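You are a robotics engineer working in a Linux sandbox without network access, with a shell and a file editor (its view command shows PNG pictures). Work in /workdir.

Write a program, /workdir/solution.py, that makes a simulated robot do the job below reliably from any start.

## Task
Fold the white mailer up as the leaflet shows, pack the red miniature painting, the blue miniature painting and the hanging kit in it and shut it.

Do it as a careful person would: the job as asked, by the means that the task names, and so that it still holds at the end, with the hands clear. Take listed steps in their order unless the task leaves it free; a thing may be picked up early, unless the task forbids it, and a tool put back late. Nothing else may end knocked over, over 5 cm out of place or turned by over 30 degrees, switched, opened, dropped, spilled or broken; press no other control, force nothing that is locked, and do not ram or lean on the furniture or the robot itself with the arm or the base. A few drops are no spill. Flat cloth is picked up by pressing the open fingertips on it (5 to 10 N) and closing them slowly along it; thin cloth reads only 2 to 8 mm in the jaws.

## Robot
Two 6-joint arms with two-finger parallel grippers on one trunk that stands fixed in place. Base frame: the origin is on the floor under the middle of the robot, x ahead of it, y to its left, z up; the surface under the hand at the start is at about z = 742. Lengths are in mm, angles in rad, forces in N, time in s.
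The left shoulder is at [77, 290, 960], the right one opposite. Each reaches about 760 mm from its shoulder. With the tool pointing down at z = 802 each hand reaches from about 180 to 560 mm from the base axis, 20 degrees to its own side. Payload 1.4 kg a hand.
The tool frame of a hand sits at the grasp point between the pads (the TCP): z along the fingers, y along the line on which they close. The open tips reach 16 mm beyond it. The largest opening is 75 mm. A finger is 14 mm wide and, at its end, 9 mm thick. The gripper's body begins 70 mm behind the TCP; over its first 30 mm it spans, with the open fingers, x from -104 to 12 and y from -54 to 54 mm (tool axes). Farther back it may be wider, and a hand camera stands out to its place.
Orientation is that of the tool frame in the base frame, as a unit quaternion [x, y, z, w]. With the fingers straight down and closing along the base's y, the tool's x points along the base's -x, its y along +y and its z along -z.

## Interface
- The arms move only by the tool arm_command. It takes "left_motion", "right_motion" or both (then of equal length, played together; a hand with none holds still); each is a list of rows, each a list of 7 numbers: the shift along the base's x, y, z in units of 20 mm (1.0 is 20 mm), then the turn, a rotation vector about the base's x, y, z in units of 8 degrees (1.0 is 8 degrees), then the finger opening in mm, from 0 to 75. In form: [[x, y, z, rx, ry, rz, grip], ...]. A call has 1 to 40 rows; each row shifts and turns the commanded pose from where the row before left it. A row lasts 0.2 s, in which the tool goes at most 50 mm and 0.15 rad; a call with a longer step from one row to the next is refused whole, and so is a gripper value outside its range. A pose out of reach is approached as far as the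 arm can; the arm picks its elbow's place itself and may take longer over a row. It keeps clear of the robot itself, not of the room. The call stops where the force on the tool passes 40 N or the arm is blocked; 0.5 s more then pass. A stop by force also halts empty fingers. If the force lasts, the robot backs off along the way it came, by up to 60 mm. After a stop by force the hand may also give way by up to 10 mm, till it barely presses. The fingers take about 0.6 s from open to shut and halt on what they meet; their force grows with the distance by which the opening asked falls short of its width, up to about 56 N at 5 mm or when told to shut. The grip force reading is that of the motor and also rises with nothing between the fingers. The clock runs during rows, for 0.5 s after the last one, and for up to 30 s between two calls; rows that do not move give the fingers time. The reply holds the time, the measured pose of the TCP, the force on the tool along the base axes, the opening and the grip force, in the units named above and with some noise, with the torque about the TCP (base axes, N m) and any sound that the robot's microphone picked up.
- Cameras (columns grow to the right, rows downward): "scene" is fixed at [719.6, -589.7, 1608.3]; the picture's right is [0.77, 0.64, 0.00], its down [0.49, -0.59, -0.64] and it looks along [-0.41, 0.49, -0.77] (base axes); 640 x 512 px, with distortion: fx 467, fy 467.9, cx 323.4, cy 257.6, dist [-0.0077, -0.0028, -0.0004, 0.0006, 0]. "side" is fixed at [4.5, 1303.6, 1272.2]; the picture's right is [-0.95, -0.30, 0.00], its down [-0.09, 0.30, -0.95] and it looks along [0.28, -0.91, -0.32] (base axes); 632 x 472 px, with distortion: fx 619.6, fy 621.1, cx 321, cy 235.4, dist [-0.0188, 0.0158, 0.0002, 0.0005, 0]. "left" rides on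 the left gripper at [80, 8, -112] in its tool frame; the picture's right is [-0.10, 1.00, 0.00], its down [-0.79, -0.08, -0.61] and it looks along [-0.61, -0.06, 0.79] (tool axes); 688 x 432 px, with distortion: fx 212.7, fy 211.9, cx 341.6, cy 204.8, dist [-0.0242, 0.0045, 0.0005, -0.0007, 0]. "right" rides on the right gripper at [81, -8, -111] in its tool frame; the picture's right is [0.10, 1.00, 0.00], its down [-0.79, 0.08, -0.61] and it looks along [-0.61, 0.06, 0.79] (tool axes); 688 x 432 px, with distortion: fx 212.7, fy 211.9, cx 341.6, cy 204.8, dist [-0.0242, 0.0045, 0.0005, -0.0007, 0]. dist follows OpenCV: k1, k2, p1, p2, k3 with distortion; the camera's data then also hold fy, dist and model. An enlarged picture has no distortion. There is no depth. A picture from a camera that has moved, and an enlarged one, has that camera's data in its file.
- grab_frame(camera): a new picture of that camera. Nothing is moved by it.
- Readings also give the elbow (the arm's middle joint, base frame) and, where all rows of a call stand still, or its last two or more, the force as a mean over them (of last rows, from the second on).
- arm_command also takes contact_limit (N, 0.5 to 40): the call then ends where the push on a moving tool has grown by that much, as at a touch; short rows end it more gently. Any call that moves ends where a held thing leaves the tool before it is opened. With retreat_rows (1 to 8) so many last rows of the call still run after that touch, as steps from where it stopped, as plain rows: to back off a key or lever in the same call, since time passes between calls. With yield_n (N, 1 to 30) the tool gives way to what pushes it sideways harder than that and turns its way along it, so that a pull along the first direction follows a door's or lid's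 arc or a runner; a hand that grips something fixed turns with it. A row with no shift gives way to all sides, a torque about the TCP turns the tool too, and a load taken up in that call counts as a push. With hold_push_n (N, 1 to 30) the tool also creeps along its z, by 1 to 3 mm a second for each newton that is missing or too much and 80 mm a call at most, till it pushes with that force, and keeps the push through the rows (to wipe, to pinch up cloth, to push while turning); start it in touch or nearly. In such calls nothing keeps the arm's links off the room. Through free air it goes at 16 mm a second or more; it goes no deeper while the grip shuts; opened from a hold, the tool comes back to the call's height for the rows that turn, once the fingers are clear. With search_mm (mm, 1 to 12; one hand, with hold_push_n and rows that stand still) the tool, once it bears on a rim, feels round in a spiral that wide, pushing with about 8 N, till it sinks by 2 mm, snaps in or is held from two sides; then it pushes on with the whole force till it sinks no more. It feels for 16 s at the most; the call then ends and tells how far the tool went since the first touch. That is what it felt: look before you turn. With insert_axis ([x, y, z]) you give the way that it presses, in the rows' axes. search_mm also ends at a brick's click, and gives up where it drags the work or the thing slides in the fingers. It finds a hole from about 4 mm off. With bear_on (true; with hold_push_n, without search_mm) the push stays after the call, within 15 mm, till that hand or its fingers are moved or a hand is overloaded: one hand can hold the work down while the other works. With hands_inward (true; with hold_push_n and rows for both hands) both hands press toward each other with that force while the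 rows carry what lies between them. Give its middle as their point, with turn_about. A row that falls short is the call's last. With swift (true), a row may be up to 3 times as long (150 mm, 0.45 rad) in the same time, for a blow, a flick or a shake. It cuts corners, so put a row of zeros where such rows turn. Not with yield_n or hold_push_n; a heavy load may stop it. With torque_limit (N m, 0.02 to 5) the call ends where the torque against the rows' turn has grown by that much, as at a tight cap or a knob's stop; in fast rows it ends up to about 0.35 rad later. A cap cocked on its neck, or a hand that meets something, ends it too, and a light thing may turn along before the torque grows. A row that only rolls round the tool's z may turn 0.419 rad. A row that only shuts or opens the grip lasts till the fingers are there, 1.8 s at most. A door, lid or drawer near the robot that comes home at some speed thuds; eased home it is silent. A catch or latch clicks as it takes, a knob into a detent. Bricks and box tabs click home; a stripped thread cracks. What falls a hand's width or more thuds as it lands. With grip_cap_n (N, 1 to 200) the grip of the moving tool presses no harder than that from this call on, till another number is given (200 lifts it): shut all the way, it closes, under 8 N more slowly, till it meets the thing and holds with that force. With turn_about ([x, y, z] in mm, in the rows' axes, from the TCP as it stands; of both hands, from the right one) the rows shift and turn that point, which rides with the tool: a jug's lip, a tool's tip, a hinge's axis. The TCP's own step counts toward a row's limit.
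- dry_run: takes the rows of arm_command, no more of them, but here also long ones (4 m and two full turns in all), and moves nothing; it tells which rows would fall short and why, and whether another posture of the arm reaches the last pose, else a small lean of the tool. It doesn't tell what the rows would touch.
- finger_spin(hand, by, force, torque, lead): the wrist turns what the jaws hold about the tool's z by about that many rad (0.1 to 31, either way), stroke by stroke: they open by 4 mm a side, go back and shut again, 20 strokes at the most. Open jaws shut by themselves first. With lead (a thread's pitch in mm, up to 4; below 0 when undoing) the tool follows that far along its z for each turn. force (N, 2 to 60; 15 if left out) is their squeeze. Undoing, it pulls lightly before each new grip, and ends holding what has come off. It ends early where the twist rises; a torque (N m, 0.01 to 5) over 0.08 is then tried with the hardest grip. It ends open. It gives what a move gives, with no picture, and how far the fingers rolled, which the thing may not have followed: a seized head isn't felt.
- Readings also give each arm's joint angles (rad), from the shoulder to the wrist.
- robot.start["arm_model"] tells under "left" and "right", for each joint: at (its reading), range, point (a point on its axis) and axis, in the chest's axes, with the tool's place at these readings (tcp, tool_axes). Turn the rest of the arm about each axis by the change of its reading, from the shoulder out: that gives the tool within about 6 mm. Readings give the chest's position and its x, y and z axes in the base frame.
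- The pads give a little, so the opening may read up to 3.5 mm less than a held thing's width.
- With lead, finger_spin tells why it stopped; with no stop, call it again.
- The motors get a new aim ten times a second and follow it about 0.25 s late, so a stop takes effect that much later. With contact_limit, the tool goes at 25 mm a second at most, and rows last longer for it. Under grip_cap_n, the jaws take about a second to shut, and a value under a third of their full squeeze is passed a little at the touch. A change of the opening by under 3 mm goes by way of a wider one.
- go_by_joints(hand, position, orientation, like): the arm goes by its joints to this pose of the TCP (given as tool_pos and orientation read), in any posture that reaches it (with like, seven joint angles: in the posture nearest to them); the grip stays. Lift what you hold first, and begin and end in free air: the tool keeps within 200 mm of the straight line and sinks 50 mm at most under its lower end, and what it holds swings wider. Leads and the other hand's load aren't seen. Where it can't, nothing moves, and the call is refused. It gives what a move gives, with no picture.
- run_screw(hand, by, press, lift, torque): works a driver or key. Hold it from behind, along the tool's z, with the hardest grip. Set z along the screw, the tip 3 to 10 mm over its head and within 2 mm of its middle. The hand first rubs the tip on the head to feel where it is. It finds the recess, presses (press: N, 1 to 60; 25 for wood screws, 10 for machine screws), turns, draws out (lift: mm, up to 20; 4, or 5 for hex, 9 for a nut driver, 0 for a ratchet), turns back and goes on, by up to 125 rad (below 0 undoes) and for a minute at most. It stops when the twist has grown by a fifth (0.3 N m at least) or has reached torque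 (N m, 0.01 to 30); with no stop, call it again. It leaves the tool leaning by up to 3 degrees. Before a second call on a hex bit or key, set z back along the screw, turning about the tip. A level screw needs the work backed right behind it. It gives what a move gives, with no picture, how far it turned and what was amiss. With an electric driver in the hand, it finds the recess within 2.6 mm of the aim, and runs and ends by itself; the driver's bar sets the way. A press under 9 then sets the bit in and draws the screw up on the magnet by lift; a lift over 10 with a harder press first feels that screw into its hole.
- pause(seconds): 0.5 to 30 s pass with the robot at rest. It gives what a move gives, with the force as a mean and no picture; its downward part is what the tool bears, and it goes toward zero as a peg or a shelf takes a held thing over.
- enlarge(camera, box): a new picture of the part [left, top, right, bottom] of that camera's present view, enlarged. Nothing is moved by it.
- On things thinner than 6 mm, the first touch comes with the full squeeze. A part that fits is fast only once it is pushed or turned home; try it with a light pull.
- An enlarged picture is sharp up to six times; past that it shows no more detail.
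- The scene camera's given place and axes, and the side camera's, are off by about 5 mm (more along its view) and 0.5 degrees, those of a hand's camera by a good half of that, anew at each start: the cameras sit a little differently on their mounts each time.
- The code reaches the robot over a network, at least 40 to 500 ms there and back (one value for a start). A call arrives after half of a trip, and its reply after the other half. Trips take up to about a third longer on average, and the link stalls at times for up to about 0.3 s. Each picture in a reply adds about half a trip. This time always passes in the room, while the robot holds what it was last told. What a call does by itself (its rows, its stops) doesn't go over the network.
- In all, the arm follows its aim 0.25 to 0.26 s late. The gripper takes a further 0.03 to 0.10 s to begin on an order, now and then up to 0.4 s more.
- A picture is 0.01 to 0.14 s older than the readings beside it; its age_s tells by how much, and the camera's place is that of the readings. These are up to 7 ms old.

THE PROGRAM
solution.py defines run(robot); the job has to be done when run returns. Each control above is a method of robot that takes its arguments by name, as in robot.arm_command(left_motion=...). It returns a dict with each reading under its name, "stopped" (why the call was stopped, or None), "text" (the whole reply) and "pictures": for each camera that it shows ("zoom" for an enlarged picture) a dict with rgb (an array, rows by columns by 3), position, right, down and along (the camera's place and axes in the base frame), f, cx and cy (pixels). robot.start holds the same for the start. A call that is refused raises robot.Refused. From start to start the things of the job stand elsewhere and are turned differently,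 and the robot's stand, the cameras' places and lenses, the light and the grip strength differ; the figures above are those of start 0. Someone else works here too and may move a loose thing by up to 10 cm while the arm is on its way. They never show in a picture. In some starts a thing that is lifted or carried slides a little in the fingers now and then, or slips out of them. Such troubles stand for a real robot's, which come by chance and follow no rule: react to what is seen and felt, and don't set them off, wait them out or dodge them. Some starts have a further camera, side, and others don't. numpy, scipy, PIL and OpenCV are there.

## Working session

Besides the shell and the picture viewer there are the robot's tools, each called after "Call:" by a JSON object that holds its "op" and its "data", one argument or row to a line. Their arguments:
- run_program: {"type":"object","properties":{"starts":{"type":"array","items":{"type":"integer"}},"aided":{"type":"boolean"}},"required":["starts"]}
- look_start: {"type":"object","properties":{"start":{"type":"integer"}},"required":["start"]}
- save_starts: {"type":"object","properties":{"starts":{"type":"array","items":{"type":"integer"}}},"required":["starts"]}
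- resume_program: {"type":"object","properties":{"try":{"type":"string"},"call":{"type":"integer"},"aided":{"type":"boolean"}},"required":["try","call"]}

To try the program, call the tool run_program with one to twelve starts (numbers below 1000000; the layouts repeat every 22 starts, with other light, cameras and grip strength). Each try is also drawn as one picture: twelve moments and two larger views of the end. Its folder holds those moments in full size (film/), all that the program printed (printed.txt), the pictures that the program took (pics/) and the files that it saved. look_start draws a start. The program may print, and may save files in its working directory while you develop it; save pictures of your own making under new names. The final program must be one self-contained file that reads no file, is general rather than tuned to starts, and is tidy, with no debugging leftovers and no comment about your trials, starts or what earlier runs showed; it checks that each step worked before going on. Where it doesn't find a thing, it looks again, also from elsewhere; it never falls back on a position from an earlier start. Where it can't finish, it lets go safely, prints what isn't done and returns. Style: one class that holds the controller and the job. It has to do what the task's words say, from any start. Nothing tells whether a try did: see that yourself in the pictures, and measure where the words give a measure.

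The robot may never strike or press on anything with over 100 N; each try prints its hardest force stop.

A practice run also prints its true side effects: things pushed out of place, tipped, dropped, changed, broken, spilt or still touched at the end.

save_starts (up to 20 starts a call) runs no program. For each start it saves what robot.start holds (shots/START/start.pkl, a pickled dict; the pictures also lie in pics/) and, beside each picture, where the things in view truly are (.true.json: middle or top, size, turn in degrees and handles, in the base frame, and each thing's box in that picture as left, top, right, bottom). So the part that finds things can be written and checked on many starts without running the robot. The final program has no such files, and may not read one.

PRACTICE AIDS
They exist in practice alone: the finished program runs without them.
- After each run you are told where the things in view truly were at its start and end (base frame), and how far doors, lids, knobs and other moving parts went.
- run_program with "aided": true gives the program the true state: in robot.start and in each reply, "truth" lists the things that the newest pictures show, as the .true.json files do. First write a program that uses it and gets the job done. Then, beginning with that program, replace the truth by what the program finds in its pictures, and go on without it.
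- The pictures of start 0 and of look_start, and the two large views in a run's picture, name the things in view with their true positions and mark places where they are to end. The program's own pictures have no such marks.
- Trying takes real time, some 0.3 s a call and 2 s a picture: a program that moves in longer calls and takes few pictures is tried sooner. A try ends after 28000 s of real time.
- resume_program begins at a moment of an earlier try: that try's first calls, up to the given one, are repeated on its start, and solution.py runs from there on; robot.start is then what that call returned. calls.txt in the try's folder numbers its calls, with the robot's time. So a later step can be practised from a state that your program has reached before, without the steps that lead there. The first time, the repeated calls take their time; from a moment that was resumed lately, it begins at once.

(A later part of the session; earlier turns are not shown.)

Call:
{"op": "run_program", "data": {
  "starts": [0,3,5,7,8,9,11,13],
  "aided": true
}}

```text
start 0: the program ran to its end; ended at 951 s after 552 calls; force stops 1, the hardest at 40 N; side effects: none; picture: runs/087_start0/film.png
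truly, at the start (base frame, mm): white mailer middle [410.0, -20.0, 743.0], turned -155.0 degrees; red miniature painting middle [297.0, 303.0, 750.0], turned -125.0 degrees; white mailer inside top [412.0, -24.0, 745.0], turned -155.0 degrees; blue miniature painting middle [364.0, 187.0, 750.0], turned -174.0 degrees; hanging kit middle [272.0, -393.0, 750.0], turned -174.0 degrees; white mailer right back ear middle [344.0, -152.0, 743.0], turned to 0.0 degrees (shut 90.0, open 0.0); white mailer right outer wall middle [292.0, -75.0, 743.0], turned to -0.0 degrees (shut 90.0, open 0.0); white mailer right wall top middle [256.0, -91.0, 743.0], turned to 0.0 degrees (shut 90.0, open 0.0); white mailer front wall middle [371.0, 64.0, 743.0], turned to 0.0 degrees (shut 90.0, open 0.0); white mailer right inner wall middle [220.0, -108.0, 743.0], turned to 0.0 degrees (shut 90.0, open 0.0); white mailer right front ear middle [267.0, 15.0, 743.0], turned to -0.0 degrees (shut 90.0, open 0.0); white mailer right lid wing middle [388.0, -233.0, 743.0], turned to 0.0 degrees (shut 90.0, open 0.0); white mailer back wall middle [449.0, -105.0, 743.0], turned to -0.0 degrees (shut 90.0, open 0.0); white mailer left front ear middle [477.0, 111.0, 743.0], turned to -0.0 degrees (shut 90.0, open 0.0); white mailer lid middle [487.0, -188.0, 743.0], turned to -0.0 degrees (shut 90.0, open 0.0); white mailer left outer wall middle [528.0, 34.0, 743.0], turned to -0.0 degrees (shut 90.0, open 0.0)
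truly, at the end (base frame, mm): white mailer middle [352.0, 12.0, 743.0], turned -92.0 degrees; red miniature painting middle [362.0, 7.0, 753.0], turned 89.0 degrees; blue miniature painting middle [362.0, 9.0, 769.0], turned 88.0 degrees; hanging kit middle [364.0, 8.0, 785.0], turned 90.0 degrees; white mailer left wall top middle [354.0, 102.0, 816.0], turned to 91.3 degrees (shut 90.0, open 0.0); white mailer right wall top middle [349.0, -79.0, 817.0], turned to 87.5 degrees (shut 90.0, open 0.0); white mailer left outer wall middle [354.0, 105.0, 780.0], turned to 89.6 degrees (shut 90.0, open 0.0); white mailer left lid wing middle [361.0, 93.0, 787.0], turned to 89.9 degrees (shut 90.0, open 0.0); white mailer left back ear middle [387.0, 101.0, 780.0], turned to 89.5 degrees (shut 90.0, open 0.0); white mailer left inner wall middle [354.0, 98.0, 780.0], turned to 88.1 degrees (shut 90.0, open 0.0); white mailer left front ear middle [321.0, 103.0, 780.0], turned to 89.5 degrees (shut 90.0, open 0.0); white mailer right outer wall middle [349.0, -82.0, 780.0], turned to 89.6 degrees (shut 90.0, open 0.0); white mailer right back ear middle [383.0, -79.0, 780.0], turned to 89.5 degrees (shut 90.0, open 0.0); white mailer right inner wall middle [349.0, -75.0, 781.0], turned to 91.9 degrees (shut 90.0, open 0.0); white mailer right lid wing middle [357.0, -65.0, 787.0], turned to 100.8 degrees (shut 90.0, open 0.0); white mailer right front ear middle [316.0, -78.0, 780.0], turned to 89.5 degrees (shut 90.0, open 0.0)
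truly, parts that move: white mailer right back ear turns from 90 (shut) to 0 (open) degrees: 0 at the start, -41.7 to 169.6 on the way, 89.5 at the end; white mailer right outer wall turns from 90 (shut) to 0 (open) degrees: -0 at the start, -0 to 90.4 on the way, 89.6 at the end; white mailer right wall top turns from 90 (shut) to 0 (open) degrees: 0 at the start, 0 to 99.8 on the way, 87.5 at the end; white mailer front wall turns from 90 (shut) to 0 (open) degrees: 0 at the start, 0 to 150.2 on the way, 87 at the end; white mailer right inner wall turns from 90 (shut) to 0 (open) degrees: 0 at the start, 0 to 106.6 on the way, 91.9 at the end; white mailer right front ear turns from 90 (shut) to 0 (open) degrees: -0 at the start, -35.2 to 172 on the way, 89.5 at the end; white mailer right lid wing turns from 90 (shut) to 0 (open) degrees: 0 at the start, 0 to 172 on the way, 100.8 at the end; white mailer back wall turns from 90 (shut) to 0 (open) degrees: -0 at the start, -0.1 to 151.5 on the way, 86.9 at the end

start 3: the program ran to its end; ended at 536 s after 262 calls; force stops 0; side effects: none; picture: runs/087_start3/film.png
truly, at the start (base frame, mm): white mailer middle [451.0, -122.0, 743.0], turned 8.0 degrees; red miniature painting middle [491.0, 376.0, 750.0], turned 78.0 degrees; white mailer inside top [450.0, -118.0, 745.0], turned 8.0 degrees; blue miniature painting middle [365.0, 279.0, 750.0], turned 0.0 degrees; hanging kit middle [276.0, -240.0, 750.0], turned 81.0 degrees; white mailer tuck flap middle [415.0, 148.0, 743.0], turned to -0.0 degrees (shut 90.0, open 0.0); white mailer left lid wing middle [319.0, 46.0, 743.0], turned to 0.0 degrees (shut 90.0, open 0.0); white mailer lid middle [427.0, 61.0, 743.0],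 turned to -0.0 degrees (shut 90.0, open 0.0); white mailer left outer wall middle [322.0, -139.0, 743.0], turned to -0.0 degrees (shut 90.0, open 0.0); white mailer left wall top middle [283.0, -144.0, 743.0], turned to 0.0 degrees (shut 90.0, open 0.0); white mailer left inner wall middle [244.0, -149.0, 743.0], turned to 0.0 degrees (shut 90.0, open 0.0); white mailer left back ear middle [325.0, -46.0, 743.0], turned to 0.0 degrees (shut 90.0, open 0.0); white mailer left front ear middle [349.0, -228.0, 743.0], turned to -0.0 degrees (shut 90.0, open 0.0); white mailer right lid wing middle [535.0, 75.0, 743.0], turned to 0.0 degrees (shut 90.0, open 0.0); white mailer back wall middle [439.0, -29.0, 743.0], turned to -0.0 degrees (shut 90.0, open 0.0); white mailer front wall middle [463.0, -213.0, 743.0], turned to 0.0 degrees (shut 90.0, open 0.0)
truly, at the end (base frame, mm): white mailer middle [407.0, 35.0, 743.0], turned -84.0 degrees; red miniature painting middle [491.0, 376.0, 750.0], turned 78.0 degrees; white mailer inside top [411.0, 36.0, 745.0], turned -84.0 degrees; blue miniature painting middle [295.0, 411.0, 750.0], turned -16.0 degrees; hanging kit middle [352.0, -513.0, 750.0], turned 23.0 degrees; white mailer left lid wing middle [460.0, 151.0, 871.0], turned to 0.2 degrees (shut 90.0, open 0.0); white mailer right inner wall middle [420.0, -87.0, 840.0], turned to 1.5 degrees (shut 90.0, open 0.0); white mailer right wall top middle [422.0, -102.0, 804.0], turned to 59.9 degrees (shut 90.0, open 0.0); white mailer left inner wall middle [384.0, 243.0, 745.0], turned to 0.9 degrees (shut 90.0, open 0.0); white mailer right lid wing middle [483.0, -66.0, 871.0], turned to 0.4 degrees (shut 90.0, open 0.0); white mailer left front ear middle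 [329.0, 142.0, 778.0], turned to -16.3 degrees (shut 90.0, open 0.0); white mailer left wall top middle [388.0, 204.0, 744.0], turned to 0.9 degrees (shut 90.0, open 0.0); white mailer left outer wall middle [393.0, 164.0, 744.0], turned to 0.3 degrees (shut 90.0, open 0.0); white mailer left back ear middle [464.0, 155.0, 778.0], turned to -26.7 degrees (shut 90.0, open 0.0); white mailer right outer wall middle [419.0, -81.0, 772.0], turned to 51.0 degrees (shut 90.0, open 0.0); white mailer right front ear middle [383.0, -57.0, 780.0], turned to 91.1 degrees (shut 90.0, open 0.0)
truly, parts that move: white mailer tuck flap turns from 90 (shut) to 0 (open) degrees: -0 at the start, -2.9 to 1 on the way, 1 at the end; white mailer left lid wing turns from 90 (shut) to 0 (open) degrees: 0 at the start, 0 to 0.3 on the way, 0.2 at the end; white mailer lid turns from 90 (shut) to 0 (open) degrees: -0 at the start, -9 to 0.4 on the way, -0.9 at the end; white mailer left outer wall turns from 90 (shut) to 0 (open) degrees: -0 at the start, -0 to 7.9 on the way, 0.3 at the end; white mailer left wall top turns from 90 (shut) to 0 (open) degrees: 0 at the start, -0.1 to 1.8 on the way, 0.9 at the end; white mailer left inner wall turns from 90 (shut) to 0 (open) degrees: 0 at the start, -0.1 to 0.9 on the way, 0.9 at the end; white mailer left back ear turns from 90 (shut) to 0 (open) degrees: 0 at the start, -54 to 0.5 on the way, -26.7 at the end; white mailer left front ear turns from 90 (shut) to 0 (open) degrees: -0 at the start, -34 to -0 on the way, -16.3 at the end

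start 5: the program ran to its end; ended at 186 s after 112 calls; force stops 0; side effects: none; picture: runs/087_start5/film.png
truly, at the start (base frame, mm): white mailer middle [412.0, -175.0, 743.0], turned -17.0 degrees; red miniature painting middle [326.0, 268.0, 750.0], turned -19.0 degrees; white mailer inside top [413.0, -171.0, 745.0], turned -17.0 degrees; blue miniature painting middle [497.0, 276.0, 750.0], turned 48.0 degrees; hanging kit middle [364.0, -471.0, 750.0], turned 35.0 degrees; white mailer left lid wing middle [362.0, 33.0, 743.0], turned to 0.0 degrees (shut 90.0, open 0.0); white mailer left back ear middle [329.0, -54.0, 743.0], turned to 0.0 degrees (shut 90.0, open 0.0); white mailer tuck flap middle [492.0, 85.0, 743.0], turned to -0.0 degrees (shut 90.0, open 0.0); white mailer front wall middle [385.0, -264.0, 743.0], turned to 0.0 degrees (shut 90.0, open 0.0); white mailer lid middle [466.0, 1.0, 743.0], turned to -0.0 degrees (shut 90.0, open 0.0); white mailer left front ear middle [275.0, -229.0, 743.0], turned to -0.0 degrees (shut 90.0, open 0.0); white mailer left outer wall middle [288.0, -137.0, 743.0], turned to -0.0 degrees (shut 90.0, open 0.0); white mailer back wall middle [440.0, -86.0, 743.0], turned to -0.0 degrees (shut 90.0, open 0.0); white mailer right front ear middle [495.0, -296.0, 743.0], turned to -0.0 degrees (shut 90.0, open 0.0); white mailer left wall top middle [250.0, -125.0, 743.0], turned to -0.0 degrees (shut 90.0, open 0.0); white mailer left inner wall middle [212.0, -113.0, 743.0], turned to -0.0 degrees (shut 90.0, open 0.0)
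truly, at the end (base frame, mm): white mailer middle [420.0, -157.0, 743.0], turned -16.0 degrees; red miniature painting middle [337.0, 387.0, 750.0], turned -21.0 degrees; white mailer inside top [421.0, -154.0, 745.0], turned -16.0 degrees; blue miniature painting middle [481.0, 382.0, 750.0], turned -22.0 degrees; hanging kit middle [302.0, -544.0, 750.0], turned 18.0 degrees; white mailer front wall middle [395.0, -247.0, 744.0], turned to 0.0 degrees (shut 90.0, open 0.0); white mailer left front ear middle [284.0, -215.0, 744.0], turned to 0.0 degrees (shut 90.0, open 0.0); white mailer right front ear middle [506.0, -277.0, 744.0], turned to 0.0 degrees (shut 90.0, open 0.0); white mailer left outer wall middle [295.0, -122.0, 744.0], turned to 0.0 degrees (shut 90.0, open 0.0); white mailer left wall top middle [257.0, -112.0, 744.0], turned to -0.0 degrees (shut 90.0, open 0.0); white mailer tuck flap middle [494.0, 105.0, 744.0], turned to 0.0 degrees (shut 90.0, open 0.0); white mailer right outer wall middle [545.0, -193.0, 744.0], turned to 0.0 degrees (shut 90.0, open 0.0); white mailer left lid wing middle [365.0, 49.0, 744.0], turned to 0.0 degrees (shut 90.0, open 0.0); white mailer left inner wall middle [219.0, -101.0, 744.0], turned to -0.0 degrees (shut 90.0, open 0.0); white mailer back wall middle [445.0, -68.0, 743.0], turned to 0.0 degrees (shut 90.0, open 0.0); white mailer right wall top middle [584.0, -203.0, 744.0], turned to -0.0 degrees (shut 90.0, open 0.0)
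truly, parts that move: white mailer left lid wing turns from 90 (shut) to 0 (open) degrees: 0 at the start, 0 to 0 on the way, 0 at the end; white mailer left back ear turns from 90 (shut) to 0 (open) degrees: 0 at the start, 0 to 0 on the way, 0 at the end; white mailer tuck flap turns from 90 (shut) to 0 (open) degrees: -0 at the start, -0 to -0 on the way, 0 at the end; white mailer front wall turns from 90 (shut) to 0 (open) degrees: 0 at the start, -0.2 to 0.1 on the way, 0 at the end; white mailer lid turns from 90 (shut) to 0 (open) degrees: -0 at the start, -0 to 0.1 on the way, 0.1 at the end; white mailer left front ear turns from 90 (shut) to 0 (open) degrees: -0 at the start, -0 to -0 on the way, 0 at the end; white mailer left outer wall turns from 90 (shut) to 0 (open) degrees: -0 at the start, -0 to 0.1 on the way, 0 at the end; white mailer back wall turns from 90 (shut) to 0 (open) degrees: -0 at the start, -0 to -0 on the way, 0 at the end

start 7: the program ran to its end; ended at 946 s after 544 calls; force stops 0; side effects: none; picture: runs/087_start7/film.png
truly, at the start (base frame, mm): white mailer middle [417.0, -31.0, 743.0], turned -146.0 degrees; red miniature painting middle [297.0, 403.0, 750.0], turned -43.0 degrees; white mailer inside top [420.0, -35.0, 745.0], turned -146.0 degrees; blue miniature painting middle [377.0, 242.0, 750.0], turned 18.0 degrees; hanging kit middle [242.0, -261.0, 750.0], turned 58.0 degrees; white mailer right front ear middle [271.0, -21.0, 743.0], turned to -0.0 degrees (shut 90.0, open 0.0); white mailer right outer wall middle [310.0, -105.0, 743.0], turned to -0.0 degrees (shut 90.0, open 0.0); white mailer right wall top middle [277.0, -127.0, 743.0], turned to 0.0 degrees (shut 90.0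, open 0.0); white mailer right inner wall middle [245.0, -149.0, 743.0], turned to 0.0 degrees (shut 90.0, open 0.0); white mailer front wall middle [365.0, 45.0, 743.0], turned to 0.0 degrees (shut 90.0, open 0.0); white mailer right back ear middle [374.0, -172.0, 743.0], turned to 0.0 degrees (shut 90.0, open 0.0); white mailer back wall middle [470.0, -108.0, 743.0], turned to -0.0 degrees (shut 90.0, open 0.0); white mailer left front ear middle [461.0, 109.0, 743.0], turned to -0.0 degrees (shut 90.0, open 0.0); white mailer right lid wing middle [431.0, -245.0, 743.0], turned to 0.0 degrees (shut 90.0, open 0.0); white mailer left outer wall middle [525.0, 42.0, 743.0], turned to -0.0 degrees (shut 90.0, open 0.0); white mailer lid middle [522.0, -183.0, 743.0], turned to -0.0 degrees (shut 90.0, open 0.0)
truly, at the end (base frame, mm): white mailer middle [342.0, -3.0, 743.0], turned -88.0 degrees; red miniature painting middle [351.0, -2.0, 753.0], turned -88.0 degrees; blue miniature painting middle [352.0, -3.0, 769.0], turned -87.0 degrees; hanging kit middle [353.0, -7.0, 785.0], turned -86.0 degrees; white mailer left wall top middle [340.0, 87.0, 816.0], turned to 93.2 degrees (shut 90.0, open 0.0); white mailer right wall top middle [344.0, -93.0, 816.0], turned to 92.4 degrees (shut 90.0, open 0.0); white mailer left outer wall middle [340.0, 90.0, 780.0], turned to 89.6 degrees (shut 90.0, open 0.0); white mailer left back ear middle [373.0, 88.0, 780.0], turned to 89.5 degrees (shut 90.0, open 0.0); white mailer right outer wall middle [345.0, -97.0, 780.0], turned to 89.6 degrees (shut 90.0, open 0.0); white mailer right back ear middle [377.0, -92.0, 780.0], turned to 89.5 degrees (shut 90.0, open 0.0); white mailer left inner wall middle [340.0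, 83.0, 780.0], turned to 86.3 degrees (shut 90.0, open 0.0); white mailer right inner wall middle [344.0, -90.0, 780.0], turned to 87.1 degrees (shut 90.0, open 0.0); white mailer left lid wing middle [347.0, 74.0, 788.0], turned to 100.7 degrees (shut 90.0, open 0.0); white mailer right front ear middle [311.0, -94.0, 780.0], turned to 89.5 degrees (shut 90.0, open 0.0); white mailer right lid wing middle [351.0, -80.0, 787.0], turned to 100.6 degrees (shut 90.0, open 0.0); white mailer left front ear middle [306.0, 86.0, 780.0], turned to 89.5 degrees (shut 90.0, open 0.0)
truly, parts that move: white mailer right front ear turns from 90 (shut) to 0 (open) degrees: -0 at the start, -66.5 to 172 on the way, 89.5 at the end; white mailer right outer wall turns from 90 (shut) to 0 (open) degrees: -0 at the start, -0.1 to 90.5 on the way, 89.6 at the end; white mailer right wall top turns from 90 (shut) to 0 (open) degrees: 0 at the start, 0 to 99.2 on the way, 92.4 at the end; white mailer right inner wall turns from 90 (shut) to 0 (open) degrees: 0 at the start, 0 to 107.2 on the way, 87.1 at the end; white mailer front wall turns from 90 (shut) to 0 (open) degrees: 0 at the start, 0 to 159.1 on the way, 86.5 at the end; white mailer right back ear turns from 90 (shut) to 0 (open) degrees: 0 at the start, -41.4 to 172 on the way, 89.5 at the end; white mailer back wall turns from 90 (shut) to 0 (open) degrees: -0 at the start, -0 to 151.4 on the way, 87.3 at the end; white mailer left front ear turns from 90 (shut) to 0 (open) degrees: -0 at the start, -66.5 to 172 on the way, 89.5 at the end

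start 8: the program ran to its end; ended at 1103 s after 543 calls; force stops 1, the hardest at 40 N; side effects: art mailer lid is still touched; art mailer flap is still touched; picture: runs/087_start8/film.png
truly, at the start (base frame, mm): white mailer middle [463.0, 11.0, 743.0], turned -139.0 degrees; red miniature painting middle [361.0, 188.0, 750.0], turned -156.0 degrees; white mailer inside top [466.0, 8.0, 745.0], turned -139.0 degrees; blue miniature painting middle [414.0, 344.0, 750.0], turned 168.0 degrees; hanging kit middle [412.0, -268.0, 750.0], turned -175.0 degrees; white mailer right wall top middle [336.0, -101.0, 743.0], turned to 0.0 degrees (shut 90.0, open 0.0); white mailer right inner wall middle [306.0, -127.0, 743.0], turned to 0.0 degrees (shut 90.0, open 0.0); white mailer right outer wall middle [365.0, -75.0, 743.0], turned to -0.0 degrees (shut 90.0, open 0.0); white mailer right front ear middle [316.0, 4.0, 743.0], turned to -0.0 degrees (shut 90.0, open 0.0); white mailer right back ear middle [437.0, -134.0, 743.0], turned to 0.0 degrees (shut 90.0, open 0.0); white mailer front wall middle [402.0, 81.0, 743.0], turned to 0.0 degrees (shut 90.0, open 0.0); white mailer right lid wing middle [503.0, -199.0, 743.0], turned to 0.0 degrees (shut 90.0, open 0.0); white mailer back wall middle [525.0, -59.0, 743.0], turned to -0.0 degrees (shut 90.0, open 0.0); white mailer left front ear middle [489.0, 156.0, 743.0], turned to -0.0 degrees (shut 90.0, open 0.0); white mailer lid middle [585.0, -128.0, 743.0], turned to -0.0 degrees (shut 90.0, open 0.0); white mailer left outer wall middle [561.0, 97.0, 743.0], turned to -0.0 degrees (shut 90.0, open 0.0)
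truly, at the end (base frame, mm): white mailer middle [370.0, 199.0, 779.0], turned -10.0 degrees; red miniature painting middle [367.0, 214.0, 785.0], turned 173.0 degrees; white mailer inside top [370.0, 204.0, 779.0], turned -10.0 degrees; blue miniature painting middle [373.0, 219.0, 799.0], turned 172.0 degrees; hanging kit middle [381.0, 225.0, 813.0], turned -8.0 degrees; white mailer tuck flap middle [412.0, 263.0, 947.0], turned to 77.8 degrees (shut 90.0, open 0.0); white mailer left lid wing middle [320.0, 271.0, 901.0], turned to 90.6 degrees (shut 90.0, open 0.0); white mailer lid middle [403.0, 284.0, 881.0], turned to 7.0 degrees (shut 90.0, open 0.0); white mailer left wall top middle [299.0, 237.0, 863.0], turned to 92.9 degrees (shut 90.0, open 0.0); white mailer right lid wing middle [479.0, 243.0, 871.0], turned to 91.2 degrees (shut 90.0, open 0.0); white mailer left inner wall middle [294.0, 225.0, 829.0], turned to 86.5 degrees (shut 90.0, open 0.0); white mailer left outer wall middle [287.0, 227.0, 830.0], turned to 89.6 degrees (shut 90.0, open 0.0); white mailer left back ear middle [293.0, 254.0, 817.0], turned to 89.5 degrees (shut 90.0, open 0.0); white mailer left front ear middle [287.0, 195.0, 841.0], turned to 89.5 degrees (shut 90.0, open 0.0); white mailer back wall middle [384.0, 263.0, 794.0], turned to 91.0 degrees (shut 90.0, open 0.0); white mailer front wall middle [372.0, 156.0, 833.0], turned to 86.8 degrees (shut 90.0, open 0.0)
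truly, parts that move: white mailer right wall top turns from 90 (shut) to 0 (open) degrees: 0 at the start, -0.1 to 99.3 on the way, 92.4 at the end; white mailer right inner wall turns from 90 (shut) to 0 (open) degrees: 0 at the start, -0.1 to 110 on the way, 87.1 at the end; white mailer right outer wall turns from 90 (shut) to 0 (open) degrees: -0 at the start, -0.1 to 90.5 on the way, 89.6 at the end; white mailer right front ear turns from 90 (shut) to 0 (open) degrees: -0 at the start, -35.8 to 172 on the way, 89.5 at the end; white mailer right back ear turns from 90 (shut) to 0 (open) degrees: 0 at the start, -43.5 to 172 on the way, 89.5 at the end; white mailer front wall turns from 90 (shut) to 0 (open) degrees: 0 at the start, 0 to 150.3 on the way, 86.8 at the end; white mailer right lid wing turns from 90 (shut) to 0 (open) degrees: 0 at the start, 0 to 172 on the way, 91.2 at the end; white mailer back wall turns from 90 (shut) to 0 (open) degrees: -0 at the start, -0 to 151.9 on the way, 91 at the end

start 9: the program ran to its end; ended at 1020 s after 550 calls; force stops 0; side effects: none; picture: runs/087_start9/film.png
truly, at the start (base frame, mm): white mailer middle [394.0, -39.0, 743.0], turned -98.0 degrees; red miniature painting middle [301.0, 309.0, 750.0], turned -129.0 degrees; white mailer inside top [398.0, -40.0, 745.0], turned -98.0 degrees; blue miniature painting middle [515.0, 248.0, 750.0], turned 117.0 degrees; hanging kit middle [322.0, -480.0, 750.0], turned 164.0 degrees; white mailer right front ear middle [288.0, -140.0, 743.0], turned to -0.0 degrees (shut 90.0, open 0.0); white mailer left inner wall middle [424.0, 168.0, 743.0], turned to 0.0 degrees (shut 90.0, open 0.0); white mailer left wall top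 middle [418.0, 129.0, 743.0], turned to 0.0 degrees (shut 90.0, open 0.0); white mailer right outer wall middle [376.0, -168.0, 743.0], turned to -0.0 degrees (shut 90.0, open 0.0); white mailer left front ear middle [320.0, 88.0, 743.0], turned to -0.0 degrees (shut 90.0, open 0.0); white mailer left outer wall middle [413.0, 90.0, 743.0], turned to -0.0 degrees (shut 90.0, open 0.0); white mailer right wall top middle [371.0, -207.0, 743.0], turned to 0.0 degrees (shut 90.0, open 0.0); white mailer front wall middle [303.0, -26.0, 743.0], turned to 0.0 degrees (shut 90.0, open 0.0); white mailer right inner wall middle [365.0, -246.0, 743.0], turned to 0.0 degrees (shut 90.0, open 0.0); white mailer right back ear middle [469.0, -166.0, 743.0], turned to 0.0 degrees (shut 90.0, open 0.0); white mailer left back ear middle [501.0, 62.0, 743.0], turned to 0.0 degrees (shut 90.0, open 0.0)
truly, at the end (base frame, mm): white mailer middle [346.0, 9.0, 743.0], turned -89.0 degrees; white mailer inside top [350.0, 9.0, 745.0], turned -89.0 degrees; blue miniature painting middle [356.0, 15.0, 769.0], turned 87.0 degrees; hanging kit middle [362.0, 3.0, 785.0], turned -89.0 degrees; white mailer left wall top middle [345.0, 100.0, 817.0], turned to 80.6 degrees (shut 90.0, open 0.0); white mailer right wall top middle [348.0, -81.0, 817.0], turned to 89.5 degrees (shut 90.0, open 0.0); white mailer left outer wall middle [345.0, 103.0, 780.0], turned to 89.7 degrees (shut 90.0, open 0.0); white mailer left back ear middle [376.0, 100.0, 779.0], turned to 89.5 degrees (shut 90.0, open 0.0); white mailer left inner wall middle [345.0, 96.0, 782.0], turned to 98.8 degrees (shut 90.0, open 0.0); white mailer left lid wing middle [348.0, 86.0, 788.0], turned to 101.1 degrees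 (shut 90.0, open 0.0); white mailer left front ear middle [312.0, 99.0, 779.0], turned to 89.5 degrees (shut 90.0, open 0.0); white mailer right outer wall middle [348.0, -84.0, 780.0], turned to 89.6 degrees (shut 90.0, open 0.0); white mailer right back ear middle [379.0, -80.0, 779.0], turned to 89.5 degrees (shut 90.0, open 0.0); white mailer right inner wall middle [348.0, -77.0, 781.0], turned to 90.0 degrees (shut 90.0, open 0.0); white mailer right lid wing middle [351.0, -67.0, 788.0], turned to 101.2 degrees (shut 90.0, open 0.0); white mailer right front ear middle [316.0, -81.0, 779.0], turned to 89.5 degrees (shut 90.0, open 0.0)
truly, parts that move: white mailer right front ear turns from 90 (shut) to 0 (open) degrees: -0 at the start, -30.1 to 172 on the way, 89.5 at the end; white mailer left inner wall turns from 90 (shut) to 0 (open) degrees: 0 at the start, 0 to 103.1 on the way, 98.8 at the end; white mailer left wall top turns from 90 (shut) to 0 (open) degrees: 0 at the start, 0 to 96.2 on the way, 80.6 at the end; white mailer right outer wall turns from 90 (shut) to 0 (open) degrees: -0 at the start, -0 to 90.5 on the way, 89.6 at the end; white mailer left front ear turns from 90 (shut) to 0 (open) degrees: -0 at the start, -30.1 to 172 on the way, 89.5 at the end; white mailer left outer wall turns from 90 (shut) to 0 (open) degrees: -0 at the start, -0 to 90.5 on the way, 89.7 at the end; white mailer right wall top turns from 90 (shut) to 0 (open) degrees: 0 at the start, 0 to 99.4 on the way, 89.5 at the end; white mailer front wall turns from 90 (shut) to 0 (open) degrees: 0 at the start, 0 to 149 on the way, 88 at the end

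start 11: the program ran to its end; ended at 107 s after 67 calls; force stops 0; side effects: none; picture: runs/087_start11/film.png
truly, at the start (base frame, mm): white mailer middle [418.0, 12.0, 743.0], turned -104.0 degrees; red miniature painting middle [507.0, 312.0, 750.0], turned -134.0 degrees; white mailer inside top [422.0, 11.0, 745.0], turned -104.0 degrees; blue miniature painting middle [572.0, 193.0, 750.0], turned -17.0 degrees; hanging kit middle [402.0, -290.0, 750.0], turned 174.0 degrees; white mailer right front ear middle [301.0, -78.0, 743.0], turned to -0.0 degrees (shut 90.0, open 0.0); white mailer left front ear middle [356.0, 146.0, 743.0], turned to -0.0 degrees (shut 90.0, open 0.0); white mailer right outer wall middle [387.0, -114.0, 743.0], turned to -0.0 degrees (shut 90.0, open 0.0); white mailer right wall top middle [377.0, -153.0, 743.0], turned to 0.0 degrees (shut 90.0, open 0.0); white mailer right inner wall middle [368.0, -191.0, 743.0], turned to 0.0 degrees (shut 90.0, open 0.0); white mailer front wall middle [328.0, 34.0, 743.0], turned to 0.0 degrees (shut 90.0, open 0.0); white mailer left wall top middle [458.0, 177.0, 743.0], turned to 0.0 degrees (shut 90.0, open 0.0); white mailer left inner wall middle [468.0, 215.0, 743.0], turned to 0.0 degrees (shut 90.0, open 0.0); white mailer left outer wall middle [449.0, 138.0, 743.0], turned to -0.0 degrees (shut 90.0, open 0.0); white mailer right back ear middle [479.0, -122.0, 743.0], turned to 0.0 degrees (shut 90.0, open 0.0); white mailer back wall middle [508.0, -10.0, 743.0], turned to -0.0 degrees (shut 90.0, open 0.0)
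truly, at the end (base frame, mm): white mailer middle [418.0, 12.0, 743.0], turned -104.0 degrees; red miniature painting middle [314.0, 401.0, 750.0], turned 160.0 degrees; white mailer inside top [422.0, 11.0, 745.0], turned -104.0 degrees; blue miniature painting middle [572.0, 193.0, 750.0], turned -17.0 degrees; hanging kit middle [402.0, -290.0, 750.0], turned 174.0 degrees; white mailer right inner wall middle [368.0, -191.0, 743.0], turned to 0.0 degrees (shut 90.0, open 0.0); white mailer left front ear middle [356.0, 146.0, 743.0], turned to -0.0 degrees (shut 90.0, open 0.0); white mailer left inner wall middle [468.0, 215.0, 743.0], turned to 0.0 degrees (shut 90.0, open 0.0); white mailer right wall top middle [377.0, -153.0, 743.0], turned to 0.0 degrees (shut 90.0, open 0.0); white mailer left wall top middle [458.0, 177.0, 743.0], turned to 0.0 degrees (shut 90.0, open 0.0); white mailer left outer wall middle [449.0, 138.0, 743.0], turned to -0.0 degrees (shut 90.0, open 0.0); white mailer right outer wall middle [387.0, -114.0, 743.0], turned to -0.0 degrees (shut 90.0, open 0.0); white mailer right back ear middle [479.0, -122.0, 743.0], turned to 0.0 degrees (shut 90.0, open 0.0); white mailer right front ear middle [301.0, -78.0, 743.0], turned to -0.0 degrees (shut 90.0, open 0.0); white mailer front wall middle [328.0, 34.0, 743.0], turned to 0.0 degrees (shut 90.0, open 0.0); white mailer left back ear middle [534.0, 102.0, 743.0], turned to 0.0 degrees (shut 90.0, open 0.0)
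truly, parts that move: white mailer right front ear turns from 90 (shut) to 0 (open) degrees: -0 at the start, -0 to -0 on the way, -0 at the end; white mailer left front ear turns from 90 (shut) to 0 (open) degrees: -0 at the start, -0 to -0 on the way, -0 at the end; white mailer right outer wall turns from 90 (shut) to 0 (open) degrees: -0 at the start, -0 to -0 on the way, -0 at the end; white mailer right wall top turns from 90 (shut) to 0 (open) degrees: 0 at the start, 0 to 0 on the way, 0 at the end; white mailer right inner wall turns from 90 (shut) to 0 (open) degrees: 0 at the start, 0 to 0 on the way, 0 at the end; white mailer front wall turns from 90 (shut) to 0 (open) degrees: 0 at the start, 0 to 0 on the way, 0 at the end; white mailer left wall top turns from 90 (shut) to 0 (open) degrees: 0 at the start, 0 to 0 on the way, 0 at the end; white mailer left inner wall turns from 90 (shut) to 0 (open) degrees: 0 at the start, 0 to 0 on the way, 0 at the end

start 13: the program ran to its end; ended at 1166 s after 531 calls; force stops 0; side effects: none; picture: runs/087_start13/film.png
truly, at the start (base frame, mm): white mailer middle [454.0, -42.0, 743.0], turned -140.0 degrees; red miniature painting middle [376.0, 194.0, 750.0], turned -131.0 degrees; white mailer inside top [457.0, -45.0, 745.0], turned -140.0 degrees; blue miniature painting middle [357.0, 354.0, 750.0], turned 66.0 degrees; hanging kit middle [377.0, -231.0, 750.0], turned -50.0 degrees; white mailer right outer wall middle [355.0, -126.0, 743.0], turned to -0.0 degrees (shut 90.0, open 0.0); white mailer right wall top middle [325.0, -152.0, 743.0], turned to 0.0 degrees (shut 90.0, open 0.0); white mailer right front ear middle [307.0, -46.0, 743.0], turned to -0.0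 degrees (shut 90.0, open 0.0); white mailer right inner wall middle [295.0, -177.0, 743.0], turned to 0.0 degrees (shut 90.0, open 0.0); white mailer right back ear middle [425.0, -186.0, 743.0], turned to 0.0 degrees (shut 90.0, open 0.0); white mailer front wall middle [394.0, 29.0, 743.0], turned to 0.0 degrees (shut 90.0, open 0.0); white mailer back wall middle [514.0, -113.0, 743.0], turned to -0.0 degrees (shut 90.0, open 0.0); white mailer left front ear middle [483.0, 102.0, 743.0], turned to -0.0 degrees (shut 90.0, open 0.0); white mailer right lid wing middle [490.0, -253.0, 743.0], turned to 0.0 degrees (shut 90.0, open 0.0); white mailer lid middle [573.0, -183.0, 743.0], turned to -0.0 degrees (shut 90.0, open 0.0); white mailer left outer wall middle [554.0, 42.0, 743.0], turned to -0.0 degrees (shut 90.0, open 0.0)
truly, at the end (base frame, mm): white mailer middle [350.0, 7.0, 743.0], turned -90.0 degrees; red miniature painting middle [361.0, 11.0, 753.0], turned 91.0 degrees; blue miniature painting middle [361.0, 15.0, 769.0], turned -84.0 degrees; hanging kit middle [361.0, 4.0, 785.0], turned -90.0 degrees; white mailer left wall top middle [350.0, 97.0, 816.0], turned to 93.4 degrees (shut 90.0, open 0.0); white mailer right wall top middle [351.0, -84.0, 816.0], turned to 93.3 degrees (shut 90.0, open 0.0); white mailer left outer wall middle [350.0, 100.0, 780.0], turned to 89.6 degrees (shut 90.0, open 0.0); white mailer left back ear middle [385.0, 97.0, 781.0], turned to 89.5 degrees (shut 90.0, open 0.0); white mailer left lid wing middle [360.0, 89.0, 787.0], turned to 89.2 degrees (shut 90.0, open 0.0); white mailer left inner wall middle [350.0, 93.0, 780.0], turned to 86.0 degrees (shut 90.0, open 0.0); white mailer right outer wall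 middle [351.0, -87.0, 780.0], turned to 89.6 degrees (shut 90.0, open 0.0); white mailer right back ear middle [385.0, -83.0, 781.0], turned to 89.5 degrees (shut 90.0, open 0.0); white mailer right inner wall middle [351.0, -80.0, 780.0], turned to 86.2 degrees (shut 90.0, open 0.0); white mailer left front ear middle [269.0, 107.0, 777.0], turned to -64.2 degrees (shut 90.0, open 0.0); white mailer right lid wing middle [360.0, -70.0, 787.0], turned to 101.6 degrees (shut 90.0, open 0.0); white mailer right front ear middle [269.0, -94.0, 777.0], turned to -64.1 degrees (shut 90.0, open 0.0)
truly, parts that move: white mailer right outer wall turns from 90 (shut) to 0 (open) degrees: -0 at the start, -0.1 to 90.6 on the way, 89.6 at the end; white mailer right wall top turns from 90 (shut) to 0 (open) degrees: 0 at the start, 0 to 99.1 on the way, 93.3 at the end; white mailer right front ear turns from 90 (shut) to 0 (open) degrees: -0 at the start, -70.5 to -0 on the way, -64.1 at the end; white mailer right inner wall turns from 90 (shut) to 0 (open) degrees: 0 at the start, 0 to 100.2 on the way, 86.2 at the end; white mailer right back ear turns from 90 (shut) to 0 (open) degrees: 0 at the start, -45.2 to 171.1 on the way, 89.5 at the end; white mailer front wall turns from 90 (shut) to 0 (open) degrees: 0 at the start, 0 to 159.7 on the way, 86.4 at the end; white mailer back wall turns from 90 (shut) to 0 (open) degrees: -0 at the start, -0 to 152.4 on the way, 84.8 at the end; white mailer left front ear turns from 90 (shut) to 0 (open) degrees: -0 at the start, -71.8 to -0 on the way, -64.2 at the end
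```

```bash
cd /workdir; grep -c STALE runs/087_*/log.txt; grep -h STALE runs/087_start0/log.txt | head -5; python3 dev/lg.py 087 '' standard n F,B,rfe,rbe | grep -v '^resumed' | cut -c1-150
```

```text
runs/087_start0/log.txt:0
runs/087_start11/log.txt:0
runs/087_start13/log.txt:1
runs/087_start3/log.txt:1
runs/087_start5/log.txt:0
runs/087_start7/log.txt:0
runs/087_start8/log.txt:0
runs/087_start9/log.txt:0
##### 087_start0
 calibrated 18 [1.7 1.2 3.3 3.2 2.1 1.5 2.5 2.3 1.7 1.9 2.2 2.6 1.9 1.9 2.5 2.7 1.9 2.1] [ 0.1 -0.2 0.2 -0.1 0.1 0.1] [-0. -0.1 -0.3 0.4 0. -0. ] [ 29
#21 look  
 spotted red miniature painting [-297.5 293.5 143. ] 0.83
 spotted blue miniature painting [-178.7 358.7 93.9] 1.19
 spotted hanging kit [401.1 251.8 95.8] 0.26
== ready call 84 t=130.4
 plan 48.48 left (0, 0, -24)
#37 flicked F=14  
#38 stroked F=114 d[-2,4,-2]  
#41 look F=51 d[0,4,-2]  
== front call 110 t=185.6
 drag ('right', -15, 180) 21 31
#44 look F=56  
 drag ('right', 30, 0) 12 12
== station call 129 t=228.3
#45 rolled F=2 B=102 d[1,66,-1] tilt103 
#46 down F=94 B=39  
#47 over F=35 B=142 rbe=-10 d[1,-4,0]  
#48 back set rbe=-21 F=35 B=90 d[1,-4,0]  
#49 free rbe=-21 F=50 B=82 d[0,-2,-3]  
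#50 over rbe=-21 F=142 B=83 rfe=-9 d[2,0,-1]  
#51 front set rbe=-21 F=90 rfe=-17 B=84 d[3,0,0]  
#54 look rbe=-21 F=90 rfe=-17 B=84 d[3,0,0]  
== walls call 178 t=355.9
 drag ('right', 0, 0) 17 21
#57 look rbe=-21 F=90 rfe=-17 B=83 d[2,-5,0]  
 drag ('right', 0, 180) 6 6
#60 look rbe=-21 F=88 rfe=-17 B=82 d[3,0,0]  
== standard call 202 t=392.9
##### 087_start3
 calibrated 17 [1. 1.6 3.3 2.4 1.9 1.4 2.9 2.4 1.2 2.1 1.7 2.2 1.2 1.8 1.7 1.3 1.4] [-0. -0. 0.4 -0.3 0. -0.1] [-0.1 -0.2 -0. 0.2 0.1 -0.1] [145.6 442
#21 look  
 spotted blue miniature painting [-260.6 380.2 85.5] 1.41
 spotted hanging kit [252.4 259.1 -12.3] 0.99
== ready call 70 t=118.9
 plan 34.15 right (0, 0, np.float64(-14.352718564260158))
#33 flicked F=15 d[-1,1,-2]  
#34 stroked F=106 d[-2,2,-2]  
#37 look F=53 d[-2,2,-2]  
== front call 98 t=189.8
 drag ('right', 30, 0) 3 3
== station call 104 t=200.4
#38 rolled F=4 B=101 d[1,71,-1] tilt101 
#39 down B=40 F=94 d[2,7,-1]  
#40 over B=143 F=34 rbe=-13 d[2,1,-1]  
#41 back set B=94 F=34 rbe=-29 d[2,0,-1]  
#42 free B=84 F=52 rbe=-29 d[1,2,-3]  
#43 over B=87 F=142 rbe=-29 rfe=-10 d[3,4,-1]  
#44 front set B=87 F=90 rfe=-16 rbe=-29 d[3,4,-1]  
#47 look B=87 F=90 rfe=-16 rbe=-29 d[3,4,-1]  
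== walls call 152 t=333.6
 drag ('right', 0, 0) 16 20
#50 look B=86 F=90 rfe=-16 rbe=-29 d[2,2,0]  
 drag ('right', 0, 180) 7 7
#53 look B=86 F=89 rfe=-16 rbe=-29 d[-3,5,0]  
== standard call 176 t=378.3
##### 087_start5
 calibrated 16 [1.6 1.8 1.9 2.8 0.8 2.1 1.7 1.7 1.6 1.5 1.8 2. 1.4 1.6 1.9 2.5] [-0.1 -0.1 0.1 0.1 -0. -0.2] [ 0.2 0. -0. 0. -0. 0.1] [160. 415.9 75. 
#21 look  
 spotted red miniature painting [-282.5 314. 73. ] 0.86
 spotted blue miniature painting [-294.2 486.6 140.1] 0.89
 spotted hanging kit [458.5 380.4 126.7] 0.64
== ready call 85 t=120.3
 plan 39.42 right (0, 0, np.float64(-13.39286765645134))
 !! 92 stopped in row 16 (left hand): the arm was blocked (hand on something outside); the commanded pose is now the measured one []
#37 flicked d[4,19,2]  
#38 stroked d[4,19,2]  
#41 look d[2,20,1]  
== front call 112 t=185.4
ABORT front
##### 087_start7
 calibrated 18 [1.8 1.9 5.4 3.1 2.7 2.2 2.2 2.2 1.5 2.3 1.7 2.3 2.3 2.9 2.5 2.7 2.1 2.2] [-0.1 -0.4 0.1 0.3 -0. -0.1] [-0. -0.4 0.2 0. 0. -0. ] [ 23.9
#21 look  
 spotted blue miniature painting [-248.8 371.7 108.5] 1.23
 spotted hanging kit [258.4 248. 149.8] 0.83
== ready call 69 t=113.1
 plan 49.85 left (0, 0, -24)
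#33 flicked F=12  
#34 stroked F=109 d[-2,6,-2]  
#37 look F=53 d[-2,6,-2]  
== front call 95 t=169.8
 drag ('right', -15, 180) 20 30
#40 look F=53  
 drag ('right', 30, 0) 12 12
== station call 112 t=211.0
#41 rolled F=5 B=101 d[1,67,0] tilt101 
#42 down F=94 B=38 d[2,1,1]  
#43 over F=36 B=142 rbe=-10 d[1,-3,1]  
#44 back set F=36 rbe=-21 B=90 d[1,-3,1]  
#45 free F=52 rbe=-21 B=83  
#46 over F=142 rbe=-21 B=83 rfe=-9  
#47 front set rfe=-35 F=95 rbe=-21 B=83  
#50 look rfe=-35 F=95 rbe=-21 B=83  
== walls call 161 t=338.1
 drag ('right', 0, 0) 16 20
#53 look rfe=-35 F=90 rbe=-21 B=83 d[3,-3,1]  
 drag ('right', 0, 180) 7 7
#56 look rfe=-35 F=89 rbe=-21 B=82 d[1,2,1]  
== standard call 185 t=377.4
##### 087_start8
 calibrated 18 [1.4 1.2 3.1 1.9 2.7 2.1 2.1 1.7 1.3 2.3 1.8 2.3 1.8 2. 2.2 2.4 3.6 4.1] [ 0. -0.3 0.1 -0.1 0.1 0.1] [-0.1 -0.2 -0. 0.2 0.1 -0.1] [-11.
#21 look  
 spotted red miniature painting [-188.5 357.4 112.8] 0.56
 spotted hanging kit [267.7 410.8 95.5] 0.47
== ready call 70 t=126.5
 plan 49.42 left (0, 0, np.float64(-23.68035259271639))
#33 flicked F=13  
#34 stroked F=113 d[-2,3,-1]  
#37 look F=52 d[-2,3,-1]  
== front call 95 t=193.1
 drag ('right', -15, 180) 20 30
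#40 look F=58 d[-2,-1,0]  
 drag ('right', 30, 0) 12 12
== station call 114 t=245.3
#41 rolled F=4 B=102 d[1,70,-1] tilt102 
#42 down F=94 B=40 d[2,3,-1]  
#43 over F=35 B=143 rbe=-12 d[0,-2,0]  
#44 back set rbe=-22 F=35 B=91 d[0,-2,0]  
#45 free rbe=-22 F=51 B=82 d[0,0,-2]  
#46 over rbe=-22 F=142 B=83 rfe=-10 d[0,2,-1]  
#47 front set rfe=-18 rbe=-22 F=90 B=84  
#50 look rfe=-18 rbe=-22 F=90 B=84  
== walls call 163 t=385.2
 drag ('right', 0, 0) 16 20
#53 look rfe=-18 rbe=-22 F=88 B=83 d[4,0,0]  
 drag ('right', 0, 180) 7 7
#56 look rfe=-17 rbe=-22 F=87 B=82 d[-1,5,0]  
== standard call 187 t=431.5
##### 087_start9
 calibrated 18 [1.7 1.6 3.2 2.8 1.2 1.4 3.2 2.6 1.8 1.2 2.1 2.1 2.2 1.8 1.5 2.2 3. 2.4] [ 0.1 -0.1 0.1 0.1 0. 0.1] [-0. -0. 0.2 -0.2 0. 0. ] [ 42.4 39
#21 look  
 spotted red miniature painting [-309. 305. 140.3] 0.65
 spotted blue miniature painting [-242.9 518.2 28.5] 1.84
 spotted hanging kit [483.9 312.1 74. ] 0.69
 spotted hanging kit [482.8 312.8 73.8] 0.71
== ready call 86 t=138.6
 plan 33.33 left (0, 0, -24)
#38 flicked F=15  
#39 stroked F=109 d[-2,4,-4]  
#42 look F=54 d[-2,4,-4]  
== front call 111 t=197.5
 drag ('right', 15, 180) 14 22
#45 look F=54 d[3,1,0]  
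 drag ('right', 30, 0) 10 10
== station call 129 t=238.9
#46 rolled F=3 B=101 d[0,70,0] tilt102 
#47 down F=94 B=39 d[0,3,0]  
#48 over F=35 B=142 rbe=-10  
#49 back set F=35 rbe=-21 B=90  
#50 free F=51 rbe=-21 B=83 d[-1,2,-2]  
#51 over F=142 rbe=-21 B=83 rfe=-9 d[1,4,0]  
#52 front set rfe=-14 F=89 rbe=-21 B=84 d[0,3,0]  
#55 look rfe=-14 F=89 rbe=-21 B=84 d[0,3,0]  
== walls call 178 t=370.2
 drag ('right', 0, 0) 16 20
#58 look rfe=-14 F=89 rbe=-21 B=83 d[2,1,0]  
 drag ('right', 0, 180) 6 6
#61 look rfe=-14 F=88 rbe=-21 B=82 d[-1,5,1]  
== standard call 201 t=412.5
##### 087_start11
 calibrated 18 [2.1 1.4 3.3 2.6 1.2 1.4 2.6 3.1 2.4 1.4 2.1 2.9 2. 2.8 2.4 1.9 2.7 1.9] [-0. -0. 0.2 -0.1 0.1 -0.1] [ 0. -0.1 0.2 -0.1 -0. -0. ] [-12.
#21 look  
 spotted red miniature painting [-313. 513.1 136.6] 0.5
sol.Failure: a place is out of reach of the left hand
##### 087_start13
 calibrated 18 [2.2 1.8 2.9 2.4 2.5 1.5 2.3 1.2 1.4 2. 2.3 2.3 1.5 1.5 2.3 2.7 2.6 2.8] [-0.1 -0.1 0.2 -0. 0. 0. ] [ 0. -0.2 0.3 -0. -0.1 0. ] [ 39.9 
#21 look  
 spotted red miniature painting [-194.5 370.2 138.8] 0.52
 spotted hanging kit [229.4 374.4 41.3] 1.1
== ready call 70 t=142.2
 plan 43.53 left (0, 0, -24)
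#33 flicked F=14  
#34 stroked F=120  
#37 look F=63  
== front call 96 t=211.0
 drag ('right', -15, 180) 18 28
#40 look F=63 d[-2,-2,0]  
 drag ('right', 30, 0) 12 12
== station call 114 t=260.9
#41 rolled F=1 B=103 d[0,71,0] tilt103 
#42 down F=94 B=42 d[1,2,0]  
#43 over F=35 B=144 rbe=-14  
#44 back set rbe=-23 F=35 B=91  
#45 free rbe=-23 F=48 B=83 d[-2,-1,-3]  
#46 over rbe=-23 F=144 B=85 rfe=-13 d[0,2,-1]  
#47 front set rfe=-37 rbe=-23 F=95 B=85  
#50 look rfe=-37 rbe=-23 F=95 B=85  
== walls call 162 t=405.4
 drag ('right', 0, 0) 16 20
#53 look rfe=-37 rbe=-23 F=90 B=84 d[0,-5,0]  
 drag ('right', 0, 180) 6 6
#56 look rfe=-37 rbe=-23 F=89 B=84  
== standard call 186 t=455.4
```

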